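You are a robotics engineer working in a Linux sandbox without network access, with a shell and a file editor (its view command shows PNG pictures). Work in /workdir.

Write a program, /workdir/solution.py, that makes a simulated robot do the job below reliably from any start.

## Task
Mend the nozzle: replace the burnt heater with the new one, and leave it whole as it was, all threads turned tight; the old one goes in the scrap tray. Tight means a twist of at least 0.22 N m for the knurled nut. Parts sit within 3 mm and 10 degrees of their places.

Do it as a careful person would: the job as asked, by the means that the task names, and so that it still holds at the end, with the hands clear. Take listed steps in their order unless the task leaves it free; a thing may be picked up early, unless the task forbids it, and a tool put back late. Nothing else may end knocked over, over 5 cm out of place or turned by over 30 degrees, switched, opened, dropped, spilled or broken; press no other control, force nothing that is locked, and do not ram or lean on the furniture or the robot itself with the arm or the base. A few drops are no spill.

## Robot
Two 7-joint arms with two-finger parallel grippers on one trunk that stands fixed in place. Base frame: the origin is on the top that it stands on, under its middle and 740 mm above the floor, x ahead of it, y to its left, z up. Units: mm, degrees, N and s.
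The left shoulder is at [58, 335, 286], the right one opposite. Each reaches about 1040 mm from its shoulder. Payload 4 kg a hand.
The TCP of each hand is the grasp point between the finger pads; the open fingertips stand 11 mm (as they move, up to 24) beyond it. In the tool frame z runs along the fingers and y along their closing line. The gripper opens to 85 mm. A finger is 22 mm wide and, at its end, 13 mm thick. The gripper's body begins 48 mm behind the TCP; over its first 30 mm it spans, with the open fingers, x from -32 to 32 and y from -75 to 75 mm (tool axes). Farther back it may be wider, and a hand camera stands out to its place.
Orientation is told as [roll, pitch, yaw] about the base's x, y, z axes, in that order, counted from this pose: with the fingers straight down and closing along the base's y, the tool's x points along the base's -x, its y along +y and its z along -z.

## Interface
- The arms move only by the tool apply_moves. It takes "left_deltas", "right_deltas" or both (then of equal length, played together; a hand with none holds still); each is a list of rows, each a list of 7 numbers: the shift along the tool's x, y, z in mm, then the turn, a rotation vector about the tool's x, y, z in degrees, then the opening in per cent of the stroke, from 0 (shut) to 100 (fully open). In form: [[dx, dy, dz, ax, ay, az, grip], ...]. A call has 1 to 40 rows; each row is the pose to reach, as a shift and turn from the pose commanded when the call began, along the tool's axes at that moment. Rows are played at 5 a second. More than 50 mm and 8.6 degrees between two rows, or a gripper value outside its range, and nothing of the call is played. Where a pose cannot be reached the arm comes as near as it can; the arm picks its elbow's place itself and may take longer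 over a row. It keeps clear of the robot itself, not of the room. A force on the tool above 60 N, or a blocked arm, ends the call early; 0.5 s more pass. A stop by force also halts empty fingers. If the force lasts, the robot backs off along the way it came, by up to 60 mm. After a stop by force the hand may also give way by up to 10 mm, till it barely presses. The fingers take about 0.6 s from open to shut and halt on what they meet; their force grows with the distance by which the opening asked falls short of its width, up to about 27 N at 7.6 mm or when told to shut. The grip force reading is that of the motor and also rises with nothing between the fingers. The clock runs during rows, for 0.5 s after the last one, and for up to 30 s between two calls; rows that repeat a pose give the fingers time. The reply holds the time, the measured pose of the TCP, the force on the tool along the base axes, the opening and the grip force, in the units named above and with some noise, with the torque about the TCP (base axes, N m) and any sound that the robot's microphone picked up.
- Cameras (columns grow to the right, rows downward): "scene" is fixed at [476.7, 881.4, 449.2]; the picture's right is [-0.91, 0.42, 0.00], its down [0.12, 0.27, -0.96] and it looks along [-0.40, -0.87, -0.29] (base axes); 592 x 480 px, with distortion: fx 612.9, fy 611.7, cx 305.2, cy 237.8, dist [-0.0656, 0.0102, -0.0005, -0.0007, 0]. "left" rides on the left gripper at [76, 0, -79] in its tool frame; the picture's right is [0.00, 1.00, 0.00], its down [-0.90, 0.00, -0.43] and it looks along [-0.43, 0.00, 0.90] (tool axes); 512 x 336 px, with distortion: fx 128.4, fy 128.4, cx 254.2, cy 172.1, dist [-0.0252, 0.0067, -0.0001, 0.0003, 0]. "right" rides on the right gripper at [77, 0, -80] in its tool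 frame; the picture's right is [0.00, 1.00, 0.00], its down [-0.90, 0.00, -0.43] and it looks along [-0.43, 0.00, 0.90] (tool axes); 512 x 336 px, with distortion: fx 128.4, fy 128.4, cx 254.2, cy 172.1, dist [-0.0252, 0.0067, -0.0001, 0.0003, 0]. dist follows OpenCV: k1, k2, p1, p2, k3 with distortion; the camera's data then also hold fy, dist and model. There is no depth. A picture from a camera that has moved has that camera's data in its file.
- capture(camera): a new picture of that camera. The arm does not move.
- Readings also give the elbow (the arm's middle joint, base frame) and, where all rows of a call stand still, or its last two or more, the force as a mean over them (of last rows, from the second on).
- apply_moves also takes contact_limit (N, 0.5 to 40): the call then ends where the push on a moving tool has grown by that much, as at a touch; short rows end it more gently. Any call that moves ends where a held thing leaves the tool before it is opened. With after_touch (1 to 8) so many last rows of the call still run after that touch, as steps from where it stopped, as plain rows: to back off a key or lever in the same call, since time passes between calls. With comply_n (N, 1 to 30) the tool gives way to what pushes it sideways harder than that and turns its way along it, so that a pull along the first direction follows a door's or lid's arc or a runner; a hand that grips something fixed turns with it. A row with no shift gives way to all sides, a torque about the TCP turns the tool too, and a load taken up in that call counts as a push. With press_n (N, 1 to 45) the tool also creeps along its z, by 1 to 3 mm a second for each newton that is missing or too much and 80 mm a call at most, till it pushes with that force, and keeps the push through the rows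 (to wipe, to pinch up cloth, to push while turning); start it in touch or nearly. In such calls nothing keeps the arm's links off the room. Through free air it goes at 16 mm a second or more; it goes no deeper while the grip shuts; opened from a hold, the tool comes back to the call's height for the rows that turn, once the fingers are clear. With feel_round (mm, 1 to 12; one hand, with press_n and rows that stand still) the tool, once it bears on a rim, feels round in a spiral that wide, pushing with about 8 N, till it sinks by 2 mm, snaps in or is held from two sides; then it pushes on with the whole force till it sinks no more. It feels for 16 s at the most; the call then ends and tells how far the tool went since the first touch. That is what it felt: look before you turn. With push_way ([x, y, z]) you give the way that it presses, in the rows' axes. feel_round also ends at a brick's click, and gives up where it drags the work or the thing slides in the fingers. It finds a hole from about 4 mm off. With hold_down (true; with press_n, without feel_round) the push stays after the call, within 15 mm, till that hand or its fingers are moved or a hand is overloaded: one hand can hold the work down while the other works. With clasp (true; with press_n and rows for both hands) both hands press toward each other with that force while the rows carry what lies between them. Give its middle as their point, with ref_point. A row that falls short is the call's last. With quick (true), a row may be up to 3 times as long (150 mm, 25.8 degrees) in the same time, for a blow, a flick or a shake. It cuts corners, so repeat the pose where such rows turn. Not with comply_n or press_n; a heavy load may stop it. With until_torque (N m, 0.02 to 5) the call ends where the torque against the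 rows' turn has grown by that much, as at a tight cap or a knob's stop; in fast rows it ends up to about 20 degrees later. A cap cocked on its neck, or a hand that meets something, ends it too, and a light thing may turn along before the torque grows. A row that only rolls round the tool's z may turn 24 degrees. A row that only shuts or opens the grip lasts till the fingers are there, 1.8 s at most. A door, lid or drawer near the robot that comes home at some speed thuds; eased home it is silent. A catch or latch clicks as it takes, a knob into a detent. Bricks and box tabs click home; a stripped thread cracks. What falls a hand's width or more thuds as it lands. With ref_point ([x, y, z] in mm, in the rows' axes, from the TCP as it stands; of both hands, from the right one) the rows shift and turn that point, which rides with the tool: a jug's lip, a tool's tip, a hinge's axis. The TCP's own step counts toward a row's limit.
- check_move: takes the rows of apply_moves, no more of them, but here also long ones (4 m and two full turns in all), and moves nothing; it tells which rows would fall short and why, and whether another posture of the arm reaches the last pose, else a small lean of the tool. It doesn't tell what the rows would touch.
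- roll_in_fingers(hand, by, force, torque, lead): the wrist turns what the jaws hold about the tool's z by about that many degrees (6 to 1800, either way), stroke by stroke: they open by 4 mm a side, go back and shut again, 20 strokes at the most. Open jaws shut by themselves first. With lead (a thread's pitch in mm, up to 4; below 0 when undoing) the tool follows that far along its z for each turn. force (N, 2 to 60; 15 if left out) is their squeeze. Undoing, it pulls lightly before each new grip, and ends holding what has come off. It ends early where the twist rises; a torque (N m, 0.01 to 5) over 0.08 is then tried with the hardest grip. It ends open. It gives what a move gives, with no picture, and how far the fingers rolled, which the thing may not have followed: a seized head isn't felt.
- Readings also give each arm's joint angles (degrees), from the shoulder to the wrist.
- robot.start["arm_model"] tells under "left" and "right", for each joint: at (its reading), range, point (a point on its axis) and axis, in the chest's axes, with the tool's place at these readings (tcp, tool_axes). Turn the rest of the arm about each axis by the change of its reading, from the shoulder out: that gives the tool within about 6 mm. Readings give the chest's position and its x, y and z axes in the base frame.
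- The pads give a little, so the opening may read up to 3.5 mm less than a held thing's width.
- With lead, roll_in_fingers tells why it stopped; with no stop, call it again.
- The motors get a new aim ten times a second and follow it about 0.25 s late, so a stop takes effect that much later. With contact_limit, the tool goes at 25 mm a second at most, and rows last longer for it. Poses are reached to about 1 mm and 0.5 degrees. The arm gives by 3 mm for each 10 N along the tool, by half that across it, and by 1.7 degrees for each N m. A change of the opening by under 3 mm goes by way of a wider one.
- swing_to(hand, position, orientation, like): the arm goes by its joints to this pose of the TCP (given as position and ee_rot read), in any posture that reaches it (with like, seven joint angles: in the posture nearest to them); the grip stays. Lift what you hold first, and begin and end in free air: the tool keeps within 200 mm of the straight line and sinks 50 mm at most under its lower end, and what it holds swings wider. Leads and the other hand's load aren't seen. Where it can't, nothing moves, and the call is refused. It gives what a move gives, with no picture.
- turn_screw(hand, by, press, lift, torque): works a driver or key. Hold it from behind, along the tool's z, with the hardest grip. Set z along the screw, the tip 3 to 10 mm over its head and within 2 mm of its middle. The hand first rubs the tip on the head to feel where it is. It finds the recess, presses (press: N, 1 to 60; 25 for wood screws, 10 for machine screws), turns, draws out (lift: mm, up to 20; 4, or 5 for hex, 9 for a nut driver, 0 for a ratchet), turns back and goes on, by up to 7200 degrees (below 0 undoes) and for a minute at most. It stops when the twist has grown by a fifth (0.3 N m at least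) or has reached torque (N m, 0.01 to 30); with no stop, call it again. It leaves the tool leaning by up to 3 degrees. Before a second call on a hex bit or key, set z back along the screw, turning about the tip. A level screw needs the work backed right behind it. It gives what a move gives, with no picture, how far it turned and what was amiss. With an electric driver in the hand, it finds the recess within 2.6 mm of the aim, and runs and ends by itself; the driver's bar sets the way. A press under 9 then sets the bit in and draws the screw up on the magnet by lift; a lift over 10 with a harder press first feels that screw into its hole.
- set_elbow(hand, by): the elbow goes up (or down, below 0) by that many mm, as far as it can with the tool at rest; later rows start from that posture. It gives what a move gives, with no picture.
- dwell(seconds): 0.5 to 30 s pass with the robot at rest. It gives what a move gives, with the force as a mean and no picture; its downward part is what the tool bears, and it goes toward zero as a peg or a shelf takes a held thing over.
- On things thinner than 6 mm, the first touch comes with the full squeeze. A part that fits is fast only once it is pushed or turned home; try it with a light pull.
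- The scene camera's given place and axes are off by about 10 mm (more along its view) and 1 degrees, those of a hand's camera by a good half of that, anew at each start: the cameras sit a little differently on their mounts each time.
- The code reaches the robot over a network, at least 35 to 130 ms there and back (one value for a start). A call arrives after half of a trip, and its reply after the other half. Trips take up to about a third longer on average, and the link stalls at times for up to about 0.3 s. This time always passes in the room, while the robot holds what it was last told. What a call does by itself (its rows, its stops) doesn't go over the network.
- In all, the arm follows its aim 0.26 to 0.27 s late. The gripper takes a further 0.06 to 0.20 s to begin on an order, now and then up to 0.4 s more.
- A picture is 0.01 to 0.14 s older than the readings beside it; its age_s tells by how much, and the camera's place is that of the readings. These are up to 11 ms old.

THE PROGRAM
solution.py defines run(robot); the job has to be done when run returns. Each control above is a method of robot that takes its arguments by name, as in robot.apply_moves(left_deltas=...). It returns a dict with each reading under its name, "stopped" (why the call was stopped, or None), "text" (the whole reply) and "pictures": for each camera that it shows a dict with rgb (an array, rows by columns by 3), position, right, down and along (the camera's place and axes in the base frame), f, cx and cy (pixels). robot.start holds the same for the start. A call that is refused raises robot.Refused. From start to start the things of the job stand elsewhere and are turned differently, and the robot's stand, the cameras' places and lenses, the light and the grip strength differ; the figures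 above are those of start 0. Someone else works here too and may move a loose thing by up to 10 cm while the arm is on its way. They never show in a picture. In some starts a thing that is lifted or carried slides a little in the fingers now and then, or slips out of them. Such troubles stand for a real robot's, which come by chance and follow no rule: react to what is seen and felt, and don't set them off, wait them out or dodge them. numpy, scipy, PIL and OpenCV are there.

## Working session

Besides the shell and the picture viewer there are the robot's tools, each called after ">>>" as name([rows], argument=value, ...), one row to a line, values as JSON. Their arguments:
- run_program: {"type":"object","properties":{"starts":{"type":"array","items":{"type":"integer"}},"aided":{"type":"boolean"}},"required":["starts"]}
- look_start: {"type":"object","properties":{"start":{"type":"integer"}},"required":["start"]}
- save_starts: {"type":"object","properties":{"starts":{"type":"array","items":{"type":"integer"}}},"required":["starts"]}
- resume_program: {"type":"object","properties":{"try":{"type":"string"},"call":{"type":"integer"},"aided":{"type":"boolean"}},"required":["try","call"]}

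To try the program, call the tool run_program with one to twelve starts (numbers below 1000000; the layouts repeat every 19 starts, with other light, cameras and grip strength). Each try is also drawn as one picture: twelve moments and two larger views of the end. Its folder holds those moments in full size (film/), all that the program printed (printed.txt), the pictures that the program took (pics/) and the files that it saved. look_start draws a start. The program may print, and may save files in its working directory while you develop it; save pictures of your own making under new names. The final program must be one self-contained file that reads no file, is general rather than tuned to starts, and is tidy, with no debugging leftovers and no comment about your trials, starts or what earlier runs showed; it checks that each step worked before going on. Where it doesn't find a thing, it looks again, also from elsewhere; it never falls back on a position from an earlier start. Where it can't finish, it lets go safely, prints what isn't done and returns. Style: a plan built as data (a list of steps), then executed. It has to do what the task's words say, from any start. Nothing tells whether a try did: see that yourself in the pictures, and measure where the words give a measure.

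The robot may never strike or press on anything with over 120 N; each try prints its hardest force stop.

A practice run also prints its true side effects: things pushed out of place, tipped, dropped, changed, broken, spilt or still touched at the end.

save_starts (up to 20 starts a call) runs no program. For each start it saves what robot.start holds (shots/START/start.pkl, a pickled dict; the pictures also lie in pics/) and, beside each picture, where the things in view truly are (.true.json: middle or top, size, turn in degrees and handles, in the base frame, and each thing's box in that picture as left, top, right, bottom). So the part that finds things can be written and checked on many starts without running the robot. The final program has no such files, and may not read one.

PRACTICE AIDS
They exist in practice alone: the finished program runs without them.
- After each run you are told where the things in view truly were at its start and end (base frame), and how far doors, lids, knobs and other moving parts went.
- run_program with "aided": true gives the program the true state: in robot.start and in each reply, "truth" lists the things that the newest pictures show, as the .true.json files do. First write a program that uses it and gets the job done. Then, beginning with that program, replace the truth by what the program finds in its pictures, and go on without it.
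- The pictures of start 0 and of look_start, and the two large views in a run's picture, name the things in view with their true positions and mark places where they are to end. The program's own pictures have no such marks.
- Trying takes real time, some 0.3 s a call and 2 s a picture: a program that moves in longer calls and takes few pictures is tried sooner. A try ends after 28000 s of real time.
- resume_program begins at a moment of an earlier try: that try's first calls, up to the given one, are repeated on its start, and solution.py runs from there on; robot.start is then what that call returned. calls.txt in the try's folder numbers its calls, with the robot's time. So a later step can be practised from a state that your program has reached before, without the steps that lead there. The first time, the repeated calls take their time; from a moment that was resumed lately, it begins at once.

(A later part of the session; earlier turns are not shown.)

View /tmp/m.png

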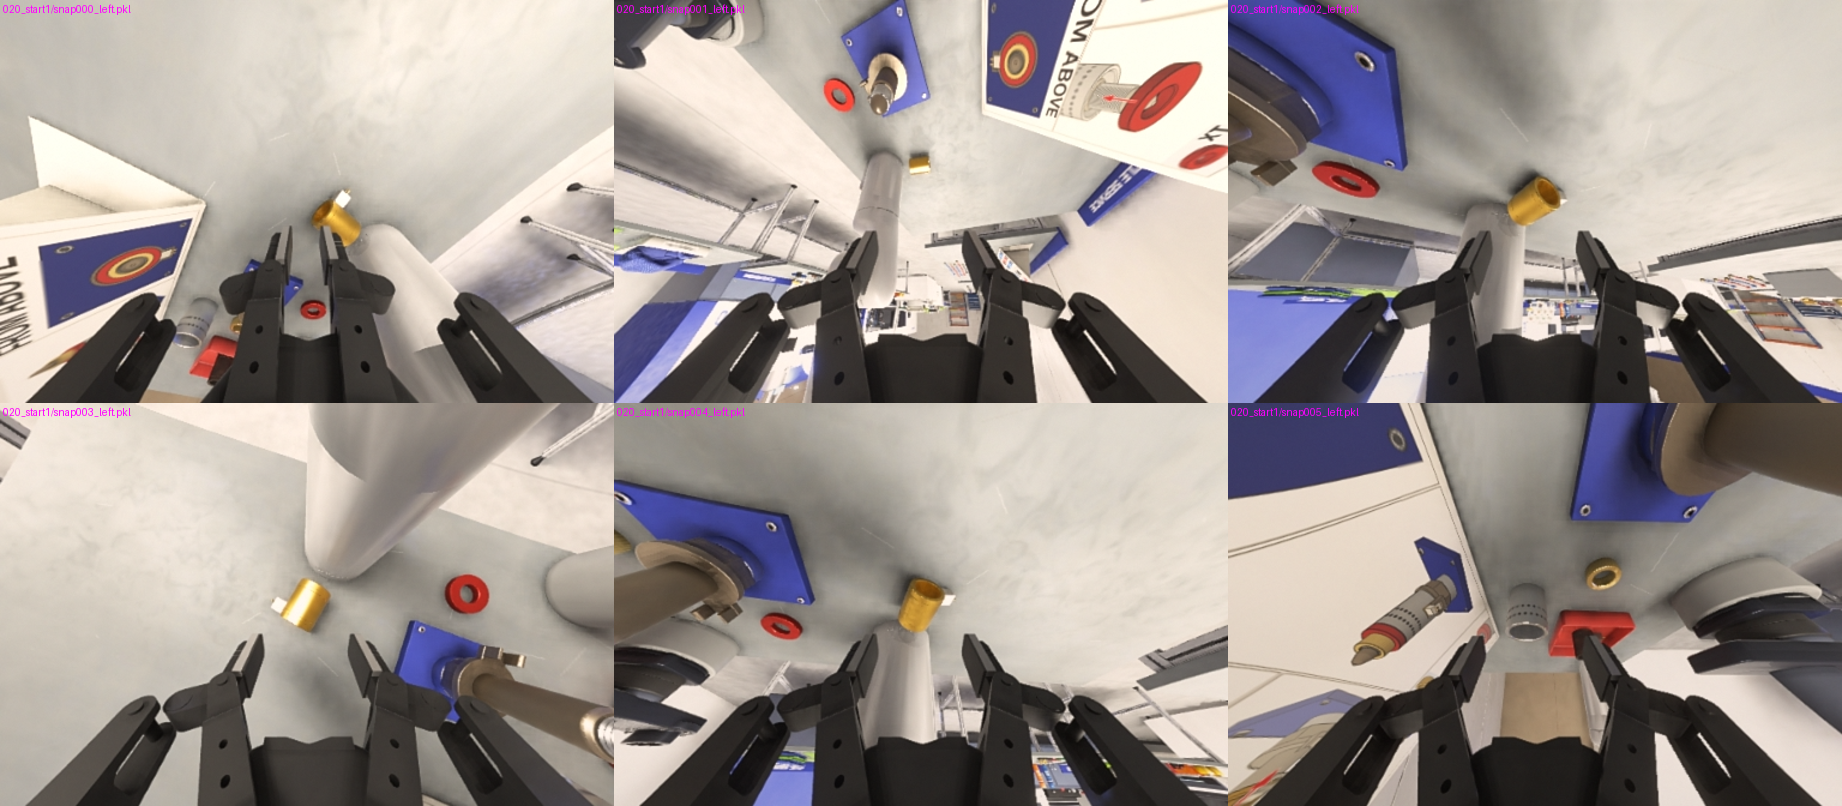

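```bash
cd /workdir && ls -la . src dev runs && wc -l src/*.py
```

```text
.:
total 124
drwxr-xr-x  8 agent agent  4096 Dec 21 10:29 .
drwxr-xr-x 22 root  root   4096 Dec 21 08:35 ..
drwxr-xr-x  3 agent agent  4096 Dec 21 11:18 dev
drwxr-xr-x  2 agent agent  4096 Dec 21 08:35 pics
drwxr-xr-x 43 agent agent  4096 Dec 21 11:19 runs
drwxr-xr-x 21 agent agent  4096 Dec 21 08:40 shots
-rw-r--r--  1 agent agent 83196 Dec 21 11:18 solution.py
drwxr-xr-x  2 agent agent  4096 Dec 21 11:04 src
drwxr-xr-x  3 agent agent  4096 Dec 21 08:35 start0

dev:
total 124
drwxr-xr-x 3 agent agent 4096 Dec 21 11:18 .
drwxr-xr-x 8 agent agent 4096 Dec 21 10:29 ..
-rw-r--r-- 1 agent agent 2311 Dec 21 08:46 base.py
-rwxr-xr-x 1 agent agent  249 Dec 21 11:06 build.sh
-rw-r--r-- 1 agent agent  839 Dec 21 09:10 cam.py
-rw-r--r-- 1 agent agent  473 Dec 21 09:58 data.py
-rw-r--r-- 1 agent agent  771 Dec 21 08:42 e1.py
-rw-r--r-- 1 agent agent  951 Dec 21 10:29 e10.py
-rw-r--r-- 1 agent agent  729 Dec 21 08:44 e2.py
-rw-r--r-- 1 agent agent  277 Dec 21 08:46 e3.py
-rw-r--r-- 1 agent agent 1012 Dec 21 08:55 e4.py
-rw-r--r-- 1 agent agent 1206 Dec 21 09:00 e5.py
-rw-r--r-- 1 agent agent 1346 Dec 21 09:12 e6.py
-rw-r--r-- 1 agent agent 1378 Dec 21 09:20 e7.py
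-rw-r--r-- 1 agent agent 1632 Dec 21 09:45 e8.py
-rw-r--r-- 1 agent agent 1206 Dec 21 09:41 e9.py
-rw-r--r-- 1 agent agent 2498 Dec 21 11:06 fake.py
-rw-r--r-- 1 agent agent 2617 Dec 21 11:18 logx.py
-rw-r--r-- 1 agent agent  920 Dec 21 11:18 mkresume.py
-rw-r--r-- 1 agent agent  952 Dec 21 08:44 mont.py
-rw-r--r-- 1 agent agent 2260 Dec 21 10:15 offplan.py
-rw-r--r-- 1 agent agent 1354 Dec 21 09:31 ov.py
-rw-r--r-- 1 agent agent 1388 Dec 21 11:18 p1.py
-rw-r--r-- 1 agent agent 6272 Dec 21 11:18 res.py
-rw-r--r-- 1 agent agent 4451 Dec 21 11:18 shadow.py
drwxr-xr-x 2 agent agent 4096 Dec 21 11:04 src_old
-rw-r--r-- 1 agent agent 2929 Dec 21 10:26 trutheyes.py
-rw-r--r-- 1 agent agent 2626 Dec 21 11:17 vlib.py
-rw-r--r-- 1 agent agent 1731 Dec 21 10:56 vt.py

runs:
total 172
drwxr-xr-x 43 agent agent 4096 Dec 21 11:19 .
drwxr-xr-x  8 agent agent 4096 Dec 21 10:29 ..
drwxr-xr-x  3 agent agent 4096 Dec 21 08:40 002_start1
drwxr-xr-x  4 agent agent 4096 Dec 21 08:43 003_start7
drwxr-xr-x  4 agent agent 4096 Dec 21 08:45 004_start7
drwxr-xr-x  4 agent agent 4096 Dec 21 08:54 005_start7
drwxr-xr-x  4 agent agent 4096 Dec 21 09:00 006_start7
drwxr-xr-x  4 agent agent 4096 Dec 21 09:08 007_start7
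drwxr-xr-x  4 agent agent 4096 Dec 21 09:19 008_start7
drwxr-xr-x  4 agent agent 4096 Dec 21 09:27 009_start7
drwxr-xr-x  4 agent agent 4096 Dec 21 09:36 010_start0
drwxr-xr-x  4 agent agent 4096 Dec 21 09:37 010_start16
drwxr-xr-x  4 agent agent 4096 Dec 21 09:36 010_start18
drwxr-xr-x  4 agent agent 4096 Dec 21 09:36 010_start2
drwxr-xr-x  4 agent agent 4096 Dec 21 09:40 011_start0
drwxr-xr-x  4 agent agent 4096 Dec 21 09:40 011_start16
drwxr-xr-x  4 agent agent 4096 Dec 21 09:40 011_start18
drwxr-xr-x  4 agent agent 4096 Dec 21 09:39 011_start2
drwxr-xr-x  4 agent agent 4096 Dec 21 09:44 012_start2
drwxr-xr-x  4 agent agent 4096 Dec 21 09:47 013_start1
drwxr-xr-x  4 agent agent 4096 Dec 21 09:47 013_start10
drwxr-xr-x  4 agent agent 4096 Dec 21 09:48 013_start2
drwxr-xr-x  4 agent agent 4096 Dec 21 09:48 013_start3
drwxr-xr-x  4 agent agent 4096 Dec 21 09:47 013_start4
drwxr-xr-x  4 agent agent 4096 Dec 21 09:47 013_start5
drwxr-xr-x  4 agent agent 4096 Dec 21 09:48 013_start6
drwxr-xr-x  4 agent agent 4096 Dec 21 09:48 013_start7
drwxr-xr-x  4 agent agent 4096 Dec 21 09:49 013_start8
drwxr-xr-x  4 agent agent 4096 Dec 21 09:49 013_start9
drwxr-xr-x  4 agent agent 4096 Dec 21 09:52 014_start11
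drwxr-xr-x  4 agent agent 4096 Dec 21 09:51 014_start12
drwxr-xr-x  4 agent agent 4096 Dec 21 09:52 014_start13
drwxr-xr-x  4 agent agent 4096 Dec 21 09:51 014_start14
drwxr-xr-x  4 agent agent 4096 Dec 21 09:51 014_start15
drwxr-xr-x  4 agent agent 4096 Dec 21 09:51 014_start17
drwxr-xr-x  4 agent agent 4096 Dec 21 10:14 015_start1
drwxr-xr-x  4 agent agent 4096 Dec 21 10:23 016_start1
drwxr-xr-x  4 agent agent 4096 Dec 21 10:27 017_start16
drwxr-xr-x  4 agent agent 4096 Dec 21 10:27 017_start2
drwxr-xr-x  4 agent agent 4096 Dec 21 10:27 017_start8
drwxr-xr-x  3 agent agent 4096 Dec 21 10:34 018_start2
drwxr-xr-x  4 agent agent 4096 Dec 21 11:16 019_start1
drwxr-xr-x  4 agent agent 4096 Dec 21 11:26 020_start1

src:
total 88
drwxr-xr-x 2 agent agent  4096 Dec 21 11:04 .
drwxr-xr-x 8 agent agent  4096 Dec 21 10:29 ..
-rw-r--r-- 1 agent agent  8103 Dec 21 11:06 a_geom.py
-rw-r--r-- 1 agent agent 10494 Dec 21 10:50 b_vision.py
-rw-r--r-- 1 agent agent  4859 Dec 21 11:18 c_things.py
-rw-r--r-- 1 agent agent  9707 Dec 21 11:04 d_arm.py
-rw-r--r-- 1 agent agent 12100 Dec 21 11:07 e_plan.py
-rw-r--r-- 1 agent agent  5866 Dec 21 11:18 f_eyes.py
-rw-r--r-- 1 agent agent 17339 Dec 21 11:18 g_job.py
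  210 src/a_geom.py
  196 src/b_vision.py
   98 src/c_things.py
  195 src/d_arm.py
  218 src/e_plan.py
  107 src/f_eyes.py
  362 src/g_job.py
 1386 total
```

```bash
cd /workdir && cat src/a_geom.py src/b_vision.py
```

```text
"""Mend the nozzle: swap its burnt heater for the new one and put it together again.

Lengths are in mm, angles in degrees, and poses are 4 x 4 matrices in the robot's base frame.
"""
from collections import namedtuple
from itertools import islice, product

import cv2
import numpy as np
from scipy.spatial.transform import Rotation


class Trouble(Exception):
    """A step did not work out."""


# ---------------------------------------------------------------- geometry

def spin(axis, degrees):
    """Rotation about 'x', 'y' or 'z' as a pose; an array of angles gives an array of poses."""
    angle = np.radians(degrees)
    i, j = {'x': (1, 2), 'y': (2, 0), 'z': (0, 1)}[axis]
    pose = np.tile(np.eye(4), np.shape(angle) + (1, 1))
    pose[..., i, i] = pose[..., j, j] = np.cos(angle)
    pose[..., j, i] = np.sin(angle)
    pose[..., i, j] = -np.sin(angle)
    return pose


def at(x=0.0, y=0.0, z=0.0, yaw=0.0):
    """Upright pose at a point; arrays give an array of poses."""
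    x, y, z, yaw = np.broadcast_arrays(x, y, z, yaw)
    pose = spin('z', yaw)
    pose[..., :3, 3] = np.stack([x, y, z], -1)
    return pose


def twist(step):
    """Pose from a shift and a rotation vector; rows of them give an array of poses."""
    step = np.asarray(step, float)
    pose = at(*step.T[:3])
    pose[..., :3, :3] = Rotation.from_rotvec(step[..., 3:], degrees=True).as_matrix()
    return pose


def step_between(start, end):
    """Shift and rotation vector that lead from one pose to another, in the first one's axes."""
    relative = np.linalg.inv(start) @ end
    return np.r_[relative[:3, 3], Rotation.from_matrix(relative[:3, :3]).as_rotvec(degrees=True)]


def carry(pose, points):
    """Points given in a pose's frame, in the base frame."""
    return np.asarray(points, float) @ np.swapaxes(pose[..., :3, :3], -1, -2) + pose[..., None, :3, 3]


def place_of(pose):
    return pose[..., :3, 3]


def yaw_of(pose):
    """Heading of a pose, taken from its y axis so that a tilt about that axis leaves it alone."""
    return np.degrees(np.arctan2(-pose[..., 0, 1], pose[..., 1, 1]))


def raised(pose, height):
    return at(z=height) @ pose


def wrap(degrees):
    return (degrees + 180.0) % 360.0 - 180.0


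def norm(vectors):
    return np.sqrt(dot(vectors, vectors))


def unit(vectors):
    return vectors / np.maximum(norm(vectors), 1e-9)[..., None]


def dot(a, b):
    return np.einsum('...i,...i->...', a, b)


def tool_pose(x, y, z, yaw, tilt=0.0):
    """Tool pointing down, its camera looking towards yaw; tilt leans the wrist that way."""
    return at(x, y, z, yaw) @ spin('y', tilt + 180.0)


def tool_numbers(pose):
    """The inverse of tool_pose."""
    level = spin('z', -yaw_of(pose)) @ pose
    return np.r_[place_of(pose), yaw_of(pose), np.degrees(np.arctan2(-level[0, 2], -level[2, 2]))]


Solid = namedtuple('Solid', 'pose half radius')


def block(pose, low, high):
    low, high = np.array(low, float), np.array(high, float)
    return Solid(pose @ at(*(low + high) / 2), (high - low) / 2, 0.0)


def drum(pose, radius, bottom, top):
    return Solid(pose @ at(z=(bottom + top) / 2), np.array([0, 0, (top - bottom) / 2]), radius)


def rod(start, end, radius):
    start, end = np.array(start, float), np.array(end, float)
    x, y, z = end - start
    pose = at(*start, np.degrees(np.arctan2(y, x))) @ spin('y', np.degrees(np.arctan2(np.hypot(x, y), z)))
    return drum(pose, radius, 0, norm(end - start))


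def placed(solids, pose):
    return [solid._replace(pose=pose @ solid.pose) for solid in solids]


def distance_to(solids, points):
    """Distance from each point to the nearest solid, negative inside."""
    def corner(a, b):
        return np.sqrt(np.maximum(a, 0) ** 2 + np.maximum(b, 0) ** 2) + np.minimum(np.maximum(a, b), 0)

    poses, half, radius = (np.array(column, np.float32) for column in zip(*solids))
    frames = np.linalg.inv(poses)
    flat = np.reshape(points, (-1, 3)).astype(np.float32).T
    x, y, z = (np.abs(frames[:, k, :3] @ flat + frames[:, k, 3:]) - half[:, k, None] for k in range(3))
    return corner(corner(x, y) - radius[:, None], z).min(0).reshape(np.shape(points)[:-1])


# ---------------------------------------------------------------- the robot's body

STROKE = 85.0
UPPER_ARM, FOREARM, HAND = 420.8, 314.3, 309.5
FINGERS_DOWN, CAMERA = spin('y', 180.0), at(76, 0, -79)
MAST = [drum(at(), 48, 0, 95), block(at(), (-112, -30, 90), (70, 30, 116)),
        rod((0, 0, 110), (-190, 0, 1000), 19)]


def fingertip(width):
    """How far the fingertips stand beyond the TCP at this opening."""
    return 57.15 * np.sqrt(1 - (width / 114.3 - 0.103) ** 2) - 32.85


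def hand_balls(width):
    """Balls (x, y, z, radius) in the tool frame that cover the hand at this opening."""
    tip, half = fingertip(width), width / 2
    finger = [(-5, half + 6, tip - 7, 8), (5, half + 6, tip - 7, 8), (0, half + 6, tip - 20, 13),
              (0, half + 9, tip - 35, 15), (0, half + 16, tip - 52, 19), (0, 57, -64, 29), (52, 22, -168, 26)]
    body = [(0, 0, -z, 43) for z in (88, 125, 165, 205, 245, 280)]
    cameras = [(80, -14, -90, 22), (80, 14, -90, 22), (55, 0, -108, 14), (-38, 0, -100, 25)]
    return np.array(finger + [(x, -y, z, r) for x, y, z, r in finger] + body + cameras, float)


def posture(shoulder, poses, swivel=0.0):
    """Joint angles, elbows and wrists for tool poses, the elbow swung from upright by swivel."""
    side = np.sign(shoulder[1])
    wrist = place_of(poses) - HAND * poses[..., :3, 2]
    span = norm(wrist - shoulder)[..., None]
    out = (wrist - shoulder) / span
    up = unit(np.array([0, 0, 1.0]) - out[..., 2:] * out)
    up = np.cos(np.radians(swivel)) * up + np.sin(np.radians(swivel)) * np.cross(out, up)
    along = np.clip((UPPER_ARM ** 2 - FOREARM ** 2 + span ** 2) / (2 * span), -UPPER_ARM + 0.01, UPPER_ARM - 0.01)
    upper = along * out + np.sqrt(UPPER_ARM ** 2 - along ** 2) * up
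    lower = wrist - shoulder - upper

    def aim(frame, direction, prefer):
        """Roll and bend that point a frame's z along a direction, the roll within 90 degrees of prefer."""
        x, y, z = np.moveaxis(np.einsum('...ji,...j->...i', frame[..., :3, :3], direction), -1, 0)
        roll, bend = np.degrees(np.arctan2(y, x)), np.degrees(np.arctan2(np.hypot(x, y), z))
        flip = np.abs(wrap(roll - prefer)) > 90 if prefer is not None else False
        roll, bend = wrap(roll + 180 * flip), np.where(flip, -bend, bend)
        return frame @ spin('z', roll) @ spin('y', bend), roll, bend

    frame, q1, q2 = aim(np.eye(4), upper, np.degrees(np.arctan2(out[..., 1], out[..., 0])))
    frame, q3, q4 = aim(frame, lower, None)
    frame, q5, q6 = aim(frame, poses[..., :3, 2], 0.0)
    q7 = wrap(yaw_of(np.swapaxes(frame, -1, -2) @ poses) - 180)
    joints = np.stack([-side * q1, q2, side * q3, q4, side * q5, q6, side * q7], -1)
    return joints, shoulder + upper, wrist


def joint_room(joints):
    """Degrees left to the nearest joint's comfortable limit."""
    limits = np.array([165, 100, 165, 143, 165, 112, 150])
    return np.minimum(np.min(limits - np.abs(joints), -1), joints[..., 3] - 20)


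def arm_solids(shoulder, elbow, tool):
    wrist = place_of(tool @ at(z=-HAND))
    joints = [drum(at(*point), radius, -radius, radius) for point, radius in ((elbow, 62), (wrist, 52))]
    return joints + [rod(shoulder, elbow, 52), rod(elbow, wrist, 48), drum(tool, 45, -HAND, -60)]


def finger_solids(tool, width):
    tip, half = fingertip(width), width / 2
    finger = [block(at(), (-13, half - 1, tip - 45), (13, half + 15, tip + 2)),
              block(at(), (-21, half + 3, -60), (21, half + 35, tip - 36))]
    return placed(finger + placed(finger, at(yaw=180)) + [block(at(), (-32, -70, -80), (32, 70, -48))], tool)


def hand_solids(tool, width):
    return [block(tool, (-62, -75, -185), (105, 75, -45)),
            block(tool, (-15, -width / 2 - 25, -50), (15, width / 2 + 25, fingertip(width)))]


def pedestal(shoulder):
    foot = at(*shoulder[:2])
    return [drum(foot, 47, 0, 230), block(foot, (-56, -26, 0), (0, 26, 135)), drum(foot, 53, 230, 330)]


# ---------------------------------------------------------------- pictures

def ramp(values, low, high):
    return np.clip((values - low) / (high - low), 0, 1)


class View:
    """A picture, sorted by colour, with its camera's pose and what of the robot may block its sight."""

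    def __init__(self, camera, picture, mount, blockers):
        self.camera, self.picture, self.blockers = camera, picture, blockers
        frame = at(*picture['position'])
        frame[:3, :3] = np.transpose([picture[axis] for axis in ('right', 'down', 'along')])
        self.frame = frame @ mount
        rgb = picture['rgb'].astype(np.float32)
        self.rgb = rgb / np.median(rgb[:len(rgb) // 2 + 20].reshape(-1, 3), 0).clip(20)
        red, green, blue = cv2.split(self.rgb)
        bright = self.rgb.max(-1)
        shades = {'blue': blue - np.maximum(red, green),
                  'red': red - np.maximum(green, blue) - np.maximum(green - blue, 0),
                  'yellow': np.minimum(red, green) - blue}
        self.maps = {name: ramp(shade / (bright + 0.15), 0.1, 0.3) for name, shade in shades.items()}
        colourless = 1 - np.max(list(self.maps.values()), 0)
        self.maps['black'] = ramp(bright, 0.55, 0.35)
        self.maps['white'] = 2 * self.rgb.min(-1)
        self.maps['steel'] = colourless * ramp(bright, 1.0, 0.6) * ramp(bright, 0.2, 0.35)

    def pixels(self, points):
        """Columns and rows of points given in the camera's frame, and which of them are in the picture."""
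        picture, depth = self.picture, np.maximum(points[..., 2], 1)
        k1, k2, p1, p2, k3 = (float(k) for k in picture['dist'])
        x, y = points[..., 0] / depth, points[..., 1] / depth
        r2 = np.minimum(x * x + y * y, 9)
        stretch = 1 + r2 * (k1 + r2 * (k2 + r2 * k3))
        u = float(picture['f']) * (x * stretch + 2 * p1 * x * y + p2 * (r2 + 2 * x * x)) + float(picture['cx'])
        v = float(picture['fy']) * (y * stretch + 2 * p2 * x * y + p1 * (r2 + 2 * y * y)) + float(picture['cy'])
        rows, columns = self.rgb.shape[:2]
        return u, v, (depth > 20) & (u > 1) & (u < columns - 2) & (v > 1) & (v < rows - 2)


def sample(image, pixels):
    u, v = (np.float32(along) for along in pixels[:2])
    return cv2.remap(image, u, v, cv2.INTER_LINEAR, borderMode=cv2.BORDER_REPLICATE)


def in_sight(eyes, points, solids):
    """Which points no solid hides from their eyes."""
    way = eyes - points
    steps = np.minimum.outer(np.r_[4:160:6, 160:700:18], norm(way) - 30)
    return np.min(distance_to(solids, points + steps[..., None] * unit(way)), 0) > -1.0


def blobs(views, colour, size, centre, reach):
    """Points at the centre's height where the views show a patch of a colour and size, the clearest first."""
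    steps = np.arange(-reach, reach + 1, 5.0)
    grid = centre + np.stack(np.broadcast_arrays(steps[:, None], steps, 0), -1)
    tint = 0.0
    for view in views:
        pixels = view.pixels(carry(np.linalg.inv(view.frame), grid))
        tint = tint + sample(view.maps[colour], pixels) * pixels[2]
    patch = cv2.GaussianBlur(tint, (0, 0), size / 8) - cv2.GaussianBlur(tint, (0, 0), size / 4)
    peaks = (patch == cv2.dilate(patch, np.ones((7, 7)))) & (patch > 0.02)
    return grid[peaks][np.argsort(-patch[peaks])]


# ---------------------------------------------------------------- matching shapes to pictures

Prism = namedtuple('Prism', 'pose rim normals height colour')
Model = namedtuple('Model', 'prisms hiding')
UP = np.array([0, 0, 1.0])


def round_prism(radius, bottom, top, colour, count=28):
    normals = spin('z', np.arange(count) * 360 / count)[:, :3, 0]
    return Prism(at(z=bottom), radius * normals, normals, top - bottom, colour)


def box_prism(low, high, colour, pose=np.eye(4), count=7):
    half, sides = np.subtract(high, low) / 2, spin('z', np.arange(0, 360, 90))[:, :3]
    rim = [(side[:, 0] + share * side[:, 1]) * half for side in sides for share in np.linspace(-0.8, 0.8, count)]
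    return Prism(pose @ at(*(low + half)[:2], low[2]), np.array(rim), sides[..., 0].repeat(count, 0), 2 * half[2], colour)


def edges(prism, eyes):
    """For each eye: points on a prism's edges, unit steps outwards across the sight, and the edges' kinds.

    The kind is the number of faces seen at the edge: 0 for a hidden one, 1 on the outline and 2 inside it.
    A prism without height is a shape on a surface, seen from above only.
    """
    eyes = eyes[:, None]
    side_seen = (dot(eyes - prism.rim, prism.normals) > 0).astype(int) * bool(prism.height)
    along = np.cross(UP, prism.normals)
    pieces = [(prism.rim + prism.height * UP, along, side_seen + (eyes[..., 2] > prism.height))]
    if prism.height:
        pieces.append((prism.rim, along, side_seen + (eyes[..., 2] < 0)))
    radius = norm(prism.rim)
    if np.ptp(radius) < 0.01 and prism.height > 20:
        distance = np.maximum(norm(eyes[..., :2]), radius[0])
        turn = np.arctan2(eyes[..., 1], eyes[..., 0]) + np.repeat([1, -1], 5) * np.arccos(radius[0] / distance)
        flanks = radius[0] * np.stack([np.cos(turn), np.sin(turn), 0 * turn], -1)
        pieces.append((flanks + np.tile(np.linspace(0.1, 0.9, 5), 2)[:, None] * prism.height * UP, UP,
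                       (distance > radius[0] + 9) + np.zeros(10, int)))
    kinds = np.hstack([kind for *_, kind in pieces])
    points, along = (np.hstack([np.broadcast_to(piece[k], piece[2].shape + (3,)) for piece in pieces]) for k in (0, 1))
    across = unit(np.cross(points - eyes, along))
    return points, across * np.sign(dot(across, points - prism.height / 2 * UP))[..., None], kinds


def match(model, poses, view, solids, scale=0.0, by_colour=0.0, mounts=np.eye(4)):
    """How well a model agrees with a view at each pose: the summed agreement of its edge points, and their weight.

    Each point compares the picture a step (scale, in mm) inside the edge with that a step outside,
    by plain contrast and, to the share by_colour, by the prism's colour. Solids hide points as for the first pose.
    """
    total = weight = 0.0
    solids = solids + placed(model.hiding, poses[0]) + view.blockers
    for prism in model.prisms:
        to_camera = np.linalg.inv(view.frame @ mounts) @ poses @ prism.pose
        eyes = place_of(np.linalg.inv(to_camera))
        points, outward, kinds = edges(prism, eyes)
        step = outward * np.maximum(scale, 0.8 * to_camera[:, 2, 3] / view.picture['f'])[:, None, None]
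        inner, outer = view.pixels(carry(to_camera, points - step)), view.pixels(carry(to_camera, points + step))
        first = poses[0] @ prism.pose
        weights = np.array([0, 1, 0.5 * (1 - by_colour)])[kinds] * outer[2]
        weights *= in_sight(carry(first, eyes[:1]), carry(first, points[0]), solids)
        contrast = norm(sample(view.rgb, inner) - sample(view.rgb, outer))
        agreement = contrast / (contrast + 0.25)
        if prism.colour and by_colour:
            tint = sample(view.maps[prism.colour], inner) - sample(view.maps[prism.colour], outer)
            agreement += by_colour * (kinds == 1) * (np.clip(tint, -1, 1) - agreement)
        total, weight = total + np.sum(weights * agreement, -1), weight + np.sum(weights, -1)
    return np.array([total, weight])


def climb(score, spread, rounds, count):
    """Search for the best offsets by sampling ever more narrowly round the best ones so far.

    score(offsets, progress) rates the rows of offsets; the first row is the present guess.
    """
    chance, mean, cover = np.random.default_rng(0), np.zeros(len(spread)), np.diag(np.square(spread))
    weights = np.log((count // 4 + 1) / np.arange(1, count // 4 + 1))
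    weights /= weights.sum()
    for progress in np.linspace(0, 1, rounds):
        steps = chance.multivariate_normal(0 * mean, cover, count // 2)
        steps = np.vstack([0 * mean, steps, -steps])
        best = steps[np.argsort(-score(mean + steps, progress))[:len(weights)]]
        mean, cover = mean + weights @ best, 0.3 * cover + 0.7 * (weights * best.T) @ best
    return mean


def fit(model, pose, views, solids, doubt, about, mount_doubt=(0,) * 6):
    """Refine a pose, and the mount of the views' camera. Returns both.

    The doubts tell how far each may be off, as a shift and a turn: the pose in the frame given as about.
    """
    spread = np.r_[doubt, mount_doubt].astype(float)
    free = np.count_nonzero(spread)

    def moved(offsets):
        return about @ twist(offsets[..., :6]) @ np.linalg.inv(about) @ pose, twist(offsets[..., 6:])

    def score(offsets, progress):
        poses, mounts = moved(offsets)
        scale = 1.2 * spread[:3].max() * max(0, 1 - 2 * progress) ** 1.5
        by_colour = float(np.interp(progress, (0.3, 0.6), (0.8, 0)))
        agreement = sum(match(model, poses, view, solids, scale, by_colour, mounts)[0] for view in views)
        return agreement - 0.25 * np.sum(np.square(offsets / np.maximum(spread, 1e-3)), -1)

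    return moved(climb(score, spread, 8 + 3 * free, 22 * free))


def rating(model, pose, views, solids):
    """How clearly the views show a model at a pose, from 0 to 1; it counts for less when little is in sight."""
    total, weight = sum(match(model, pose[None], view, solids, 1.5, 0.5) for view in views)[:, 0]
    return total / (weight + 6)


def find(model, stances, views, solids, centre, reach):
    """Search for a model that rests in one of the stances within reach of a centre. Returns its rating and pose."""
    body = model.prisms[0]
    size, middles = norm(body.rim).mean(), place_of(stances @ body.pose @ at(z=body.height / 2))
    shifts = size / 4 * np.array([(x, y, 0) for x in (0, -1, 1, -2, 2) for y in (0, -1, 1, -2, 2)])
    hints = blobs(views, body.colour, size, np.r_[centre[:2], middles[0, 2]], reach)[:40]
    guesses = []
    for hint in hints[distance_to(solids, hints) > 0][:10]:
        poses = np.concatenate(at(*(hint + shifts[:, None] - middles).T[:2]) @ stances[:, None])
        totals = sum(match(model, poses, view, solids, size / 5, 0.8)[0] for view in views)
        guesses.append((totals.max(), poses[np.argmax(totals)]))
    found = [(0.0, None)]
    for _, pose in sorted(guesses, key=lambda guess: -guess[0])[:2]:
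        middle = at(*place_of(pose @ body.pose @ at(z=body.height / 2)))
        pose, _ = fit(model, pose, views, solids, (size / 6, size / 6, 0, 0, 0, 7 * (len(stances) > 1)), middle)
        found.append((rating(model, pose, views, solids), pose))
    return max(found, key=lambda guess: guess[0])
```

```bash
cd /workdir && cat src/c_things.py src/d_arm.py
```

```text
# ---------------------------------------------------------------- the things of the job

POST_TOP = 152.0
PLATE, TRAY, TRAY_FLOOR = (50.0, 60.0, 12.0), (75.0, 60.0, 30.0), 4.0
PLUG_REACH, ROUNDING = 44.0, 0.4
PLUG_TOP = Model([box_prism((22, -8, 19), (37, 8, 19), 'white', count=5)], [drum(at(), 21.5, 0, 50)])
PITCH, THREAD_TURN = 1.5, 1490.0


class Thing:
    """A thing on the bench: how it looks, how it may rest, the solids to keep clear of, and where it is."""

    def __init__(self, name, model, shape, place='bench'):
        self.name, self.model, self.shape, self.place = name, model, shape, place
        self.stances = at(yaw=np.arange(0, 360, 15))
        self.pose = self.last_seen = None

    @property
    def fallen(self):
        return self.pose[2, 2] < 0.5

    def middle(self, pose):
        body = self.model.prisms[0]
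        return place_of(pose @ body.pose @ at(z=body.height / 2))

    def lose(self, point):
        self.pose, self.place, self.last_seen = None, 'bench', point


def nozzle():
    """The post on its blue plate, x towards the fork that takes the heater's plug."""
    plate = (-PLATE[0], -PLATE[1], 0), PLATE
    flange, fork = drum(at(), 29, 0, 50), block(at(), (0, -14, 42), (42, 14, 66))
    stack = [drum(at(), 25.5, 50, 118), drum(at(), 18.5, 119, 135), drum(at(), 11, 135, POST_TOP)]
    model = Model([box_prism(*plate, 'blue'), round_prism(25.8, 110, 118.6, 'red', 36)], [flange, fork] + stack)
    return Thing('nozzle', model, [block(at(), *plate), flange, fork, drum(at(), 15, 0, POST_TOP)], 'post')


def scrap_tray():
    x, y, z = TRAY
    walls = [block(at(yaw=turn), (long - 4, -short, 0), (long, short, z))
             for turn, long, short in ((0, x, y), (90, y, x), (180, x, y), (270, y, x))]
    return Thing('scrap tray', Model([box_prism((-x, -y, 0), TRAY, 'red')], []), walls)


def leaflet():
    """The leaning board with its blue picture, and the stores behind it; the origin is mid-foot, y points back."""
    face = spin('x', 62)
    model = Model([box_prism((65, 18, 0), (188, 125, 0), 'blue', face),
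                   box_prism((-210, 0, 0), (210, 297, 0), 'white', face, 9)], [])
    return Thing('leaflet', model, [block(face, (-216, 0, -40), (216, 306, 6)), block(at(), (-216, 0, 0), (216, 200, 10)),
                                      block(at(), (-600, 150, 0), (600, 500, 270))])


class Part(Thing):
    """A round part that fits over the post. Its pose is the middle of its foot, x towards its plug or slot."""

    def __init__(self, name, radius, bore, height, seat, colour, key='', place='post'):
        body = round_prism(radius - ROUNDING, 0, height, colour)
        model = Model([body, round_prism(bore, height, height, '', 16)], [])
        plug = [block(at(), (0, -8, 3), (PLUG_REACH, 8, 19))] * (key == 'plug')
        super().__init__(name, model, [drum(at(), radius, 0, height)] + plug, place)
        self.radius, self.height, self.seat, self.key = radius, height, seat, key
        self.reach, self.clear_opening = PLUG_REACH if plug else radius, 2 * radius + 22
        self.stances = np.concatenate([[at()], at(z=radius, yaw=np.arange(0, 180, 15)) @ spin('y', 90)])

    def balls(self, pose):
        """Balls that cover the part at a pose."""
        around = [(x * self.radius / 2, y * self.radius / 2, z) for x in (-1, 1) for y in (-1, 1)
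                  for z in (6, self.height - 6)]
        points = around + [(PLUG_REACH - 10, 0, 10)] * (self.key == 'plug')
        return np.c_[carry(pose, points), np.full(len(points), 12.0)]

    def grip(self, tilt):
        """Tool pose that holds the part when it stands at the origin, the camera looking along x."""
        tip = fingertip(2 * self.radius)
        lowest = max(POST_TOP - 43 - tip - self.seat - 8 * abs(np.sin(np.radians(tilt))), 1.8)
        edge = 11.0 if tilt >= 0 else -11.0
        return tool_pose(edge * np.cos(np.radians(2 * tilt)), 0, lowest, 0, tilt) @ at(edge, 0, -tip)

    def fallen_grip(self, turn, tilt):
        """Tool pose, in the frame of the part as it lies, that holds it across near its top end."""
        x, y, _ = self.pose[:3, 2]
        point = place_of(self.pose @ at(z=max(self.height - 13, self.height / 2)))
        tool = tool_pose(*point, np.degrees(np.arctan2(y, x)) + turn, tilt) @ at(z=8 - fingertip(2 * self.radius))
        return np.linalg.inv(self.pose) @ tool


def things_of_the_job():
    things = [nozzle(), scrap_tray(), leaflet(),
              Part('nut', 18.5, 12.2, 15.0, 119.0, 'yellow'),
              Part('ring', 26.0, 12.6, 9.0, 110.0, 'red'),
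              Part('guard', 26.0, 21.8, 60.0, 50.0, 'steel', 'slot'),
              Part('burnt heater', 20.5, 15.5, 50.0, 50.0, 'black', 'plug'),
              Part('new heater', 20.5, 15.5, 50.0, 50.0, 'yellow', 'plug', 'bench')]
    return {thing.name: thing for thing in things}


# ---------------------------------------------------------------- moving one arm

NO_ROUTE = 'there is no clear way'


def rows_between(start, end):
    """How many rows of a travel lie between poses given as polar numbers (see Arm.polar)."""
    out, around, up, turn, tilt = (end - start).T
    arc = np.maximum(start[..., 0], end[..., 0]) * np.radians(around)
    return np.maximum(np.sqrt(out ** 2 + up ** 2 + arc ** 2) / 30, np.hypot(around + turn, tilt) / 7.5)


class Arm:
    """One arm: its readings, its commanded pose, the part it holds and that part's pose in the tool frame."""

    def __init__(self, robot, name, readings):
        self.robot, self.name, self.readings = robot, name, readings
        x, y, _ = robot.start['arm_model'][name]['point'][0]
        self.shoulder = np.array([x, y, 0.0]) + robot.start['chest position']
        self.side = np.sign(y)
        self.aim = self.pose
        self.opening = STROKE
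        self.part = self.hold = None

    def reading(self, what):
        return np.array(self.readings[f'{self.name}_{what}'], float)

    @property
    def pose(self):
        pose = at(*self.reading('position'))
        pose[:3, :3] = Rotation.from_euler('xyz', self.reading('ee_rot'), degrees=True).as_matrix()
        return pose @ FINGERS_DOWN

    @property
    def width(self):
        return float(self.reading('grip_width'))

    @property
    def load(self):
        return [self.part.balls(self.hold)] if self.part else []

    @property
    def clear_width(self):
        """The opening for looking round."""
        return self.width if self.part else 65.0

    def grips(self, part):
        return -5 < self.width - 2 * part.radius < 2.5

    def rest_pose(self):
        return tool_pose(-30, self.side * 670, 450, 180 + self.side * 90)

    def rows(self, poses, openings):
        percent = np.clip(np.broadcast_to(openings, len(poses)) / STROKE * 100, 0, 100)
        rows, turn = [], np.zeros(3)
        for pose, grip in zip(poses, percent):
            shift, short = np.split(step_between(self.aim, pose), 2)
            turn = min(short, short - 360 * unit(short), key=lambda way: norm(way - turn))
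            rows.append(np.r_[shift, turn, grip].tolist())
        return {f'{self.name}_deltas': rows}

    def play(self, poses, openings=None, **options):
        """Run through the poses, one row each. Returns why the robot stopped early, or None."""
        openings = np.broadcast_to(self.opening if openings is None else openings, len(poses))
        for first in range(0, len(poses), 40):
            batch, grips = poses[first:first + 40], openings[first:first + 40]
            reply = self.robot.apply_moves(**self.rows(batch, grips), **options)
            self.readings.update(reply)
            stopped = reply['stopped']
            if not stopped and norm(place_of(self.pose) - place_of(batch[-1])) > 12:
                stopped = 'the arm fell short'
            if stopped:
                self.aim = self.aim_after_stop(batch, stopped)
                return stopped
            self.aim, self.opening = batch[-1], float(grips[-1])
        return None

    def aim_after_stop(self, poses, why):
        if "row's line" not in why:
            return self.pose
        ends = np.concatenate([[self.aim], poses])
        start, leg = place_of(ends[:-1]), np.diff(place_of(ends), axis=0)
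        share = np.clip(dot(place_of(self.pose) - start, leg) / np.maximum(dot(leg, leg), 1e-9), 0, 1)
        row = np.argmin(norm(start + share[:, None] * leg - place_of(self.pose)))
        return ends[row] @ twist(step_between(ends[row], ends[row + 1]) * share[row])

    def line(self, goal, mm=30.0, degrees=8.0):
        step = step_between(self.aim, goal)
        count = int(np.ceil(max(norm(step[:3]) / mm, norm(step[3:]) / degrees, 1)))
        return [self.aim @ twist(step * k / count) for k in range(1, count + 1)]

    def go(self, goal, mm=30.0, **options):
        """Straight move. Returns why the robot stopped early, or None."""
        return self.play(self.line(goal, mm), **options)

    def set_opening(self, width):
        self.play([self.aim] * 3, width)

    def let_go(self, width, retreat):
        self.part = None
        self.play([self.aim] * 3 + self.line(retreat, 15), width)

    def can_follow(self, poses, opening):
        poses = poses[::-1][::len(poses) // 40 + 1][::-1]
        return 'fall short' not in self.robot.check_move(**self.rows(poses, opening))['text']

    def swing(self, goal):
        """Go by the joints to a pose, elbow up. Returns whether the arm got there."""
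        angles = Rotation.from_matrix((goal @ FINGERS_DOWN)[:3, :3]).as_euler('xyz', degrees=True)
        try:
            reply = self.robot.swing_to(hand=self.name, position=place_of(goal).tolist(), orientation=angles.tolist(),
                                        like=posture(self.shoulder, goal)[0].tolist())
        except self.robot.Refused:
            return False
        self.readings.update(reply)
        arrived = not reply['stopped'] and norm(place_of(self.pose) - place_of(goal)) < 8
        self.aim = goal if arrived else self.pose
        return arrived

    def room(self, poses, width, solids, load=()):
        """Margin at each tool pose: clearance beyond the least allowed, or room in the joints."""
        joints, elbow, wrist = posture(self.shoulder, poses)
        hand = np.vstack([hand_balls(width), *load])
        points = carry(poses, hand[:, :3])
        high = hand[:, 2] < -55
        bench = np.min(points[..., high, 2] - hand[high, 3], -1)
        share = np.linspace(0, 1, 7)[:, None]
        forearm = wrist[..., None, :] + share * (elbow - wrist)[..., None, :]
        upper_arm = elbow[..., None, :] + 0.7 * share * (self.shoulder - elbow)[..., None, :]
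        points = np.concatenate([points, forearm], -2)
        gaps = distance_to(solids, points) - np.r_[hand[:, 3], np.full(7, 48)]
        others = [solid for solid in solids if norm((place_of(solid.pose) - self.shoulder)[:2]) > 40]
        clearance = np.minimum(np.min(gaps, -1), np.min(distance_to(others, upper_arm), -1) - 56)
        return np.minimum(np.minimum(clearance, bench - 8), 2 * joint_room(joints))

    def polar(self, pose):
        """A tool pose as seen from the shoulder: distance, bearing, height, turn of the wrist and tilt."""
        x, y, z, yaw, tilt = tool_numbers(pose) - np.r_[self.shoulder[:2], 0, 0, 0]
        bearing = np.degrees(np.arctan2(y, x))
        return np.array([np.hypot(x, y), bearing, z, wrap(yaw - bearing - 180), tilt])

    def path(self, corners, step=1.0):
        """Tool poses along the legs between corners given as polar numbers, so many rows apart."""
        numbers = []
        for start, end in zip(corners, corners[1:]):
            count = int(np.ceil(rows_between(start, end) / step))
            numbers += [start + (end - start) * k / count for k in range(1, count + 1)]
        distance, bearing, z, turn, tilt = np.transpose(numbers or corners[-1:])
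        x, y = self.shoulder[:2, None] + distance * [np.cos(np.radians(bearing)), np.sin(np.radians(bearing))]
        return tool_pose(x, y, z, bearing + 180 + turn, tilt)

    def routes(self, goal, width, solids):
        """Clear paths to a pose: plain ones over the top first, then those that a random search finds."""
        ends, load = np.array([self.aim, goal]), self.load
        room_at_ends = self.room(ends, width, solids, load)
        start, end = self.polar(self.aim), self.polar(goal)

        def clear(*corners):
            poses = self.path(corners, 0.4)
            away = norm(place_of(poses[:, None] - ends))
            needed = np.minimum(np.min(np.minimum(room_at_ends - 1.5, 8) + 0.08 * away, -1), 18)
            return np.all(self.room(poses, width, solids, load) >= needed)

        def shortened(corners):
            skip = next(k for k in range(len(corners) - 1, 0, -1) if k == 1 or clear(corners[0], corners[k]))
            return corners[:1] + (shortened(corners[skip:]) if skip < len(corners) - 1 else corners[-1:])

        for level in min(start[2], end[2]) + np.array([0, 35, 70, 110, 160, 220]):
            corners = [start, *(np.r_[e[:2], max(e[2], level), e[3:]] for e in (start, end)), end]
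            if clear(*corners):
                yield self.path(corners)
        chance = np.random.default_rng(0)
        low, high = np.minimum(start, end) - (100, 20, 0, 60, 10), np.maximum(start, end) + (100, 20, 200, 60, 10)
        trees = [[start]], [[end]]
        for k in range(3000):
            own, other = trees[k % 2], trees[1 - k % 2]
            target = chance.uniform(low, high)
            branch = own[np.argmin(rows_between(np.array([b[-1] for b in own]), target))]
            tip = branch[-1] + (target - branch[-1]) * min(1, chance.uniform(1, 6) / rows_between(branch[-1], target))
            if clear(branch[-1], tip):
                own.append(branch + [tip])
                twig = other[np.argmin(rows_between(np.array([b[-1] for b in other]), tip))]
                if clear(tip, twig[-1]):
                    yield self.path(shortened((own[-1] + twig[::-1])[::1 - 2 * (k % 2)]))
                    trees = [[start]], [[end]]

    def travel(self, goal, solids, opening):
        """Go to a pose on a clear path, empty fingers taking the opening. Returns why it did not get there, or None."""
        width, opening = (self.width, self.opening) if self.part else (max(self.width, opening), opening)
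        for poses in islice(self.routes(goal, width, solids), 8):
            if self.can_follow(poses, opening):
                return self.play(np.concatenate([poses[:-1], [goal, goal]]), opening)
        return NO_ROUTE
```

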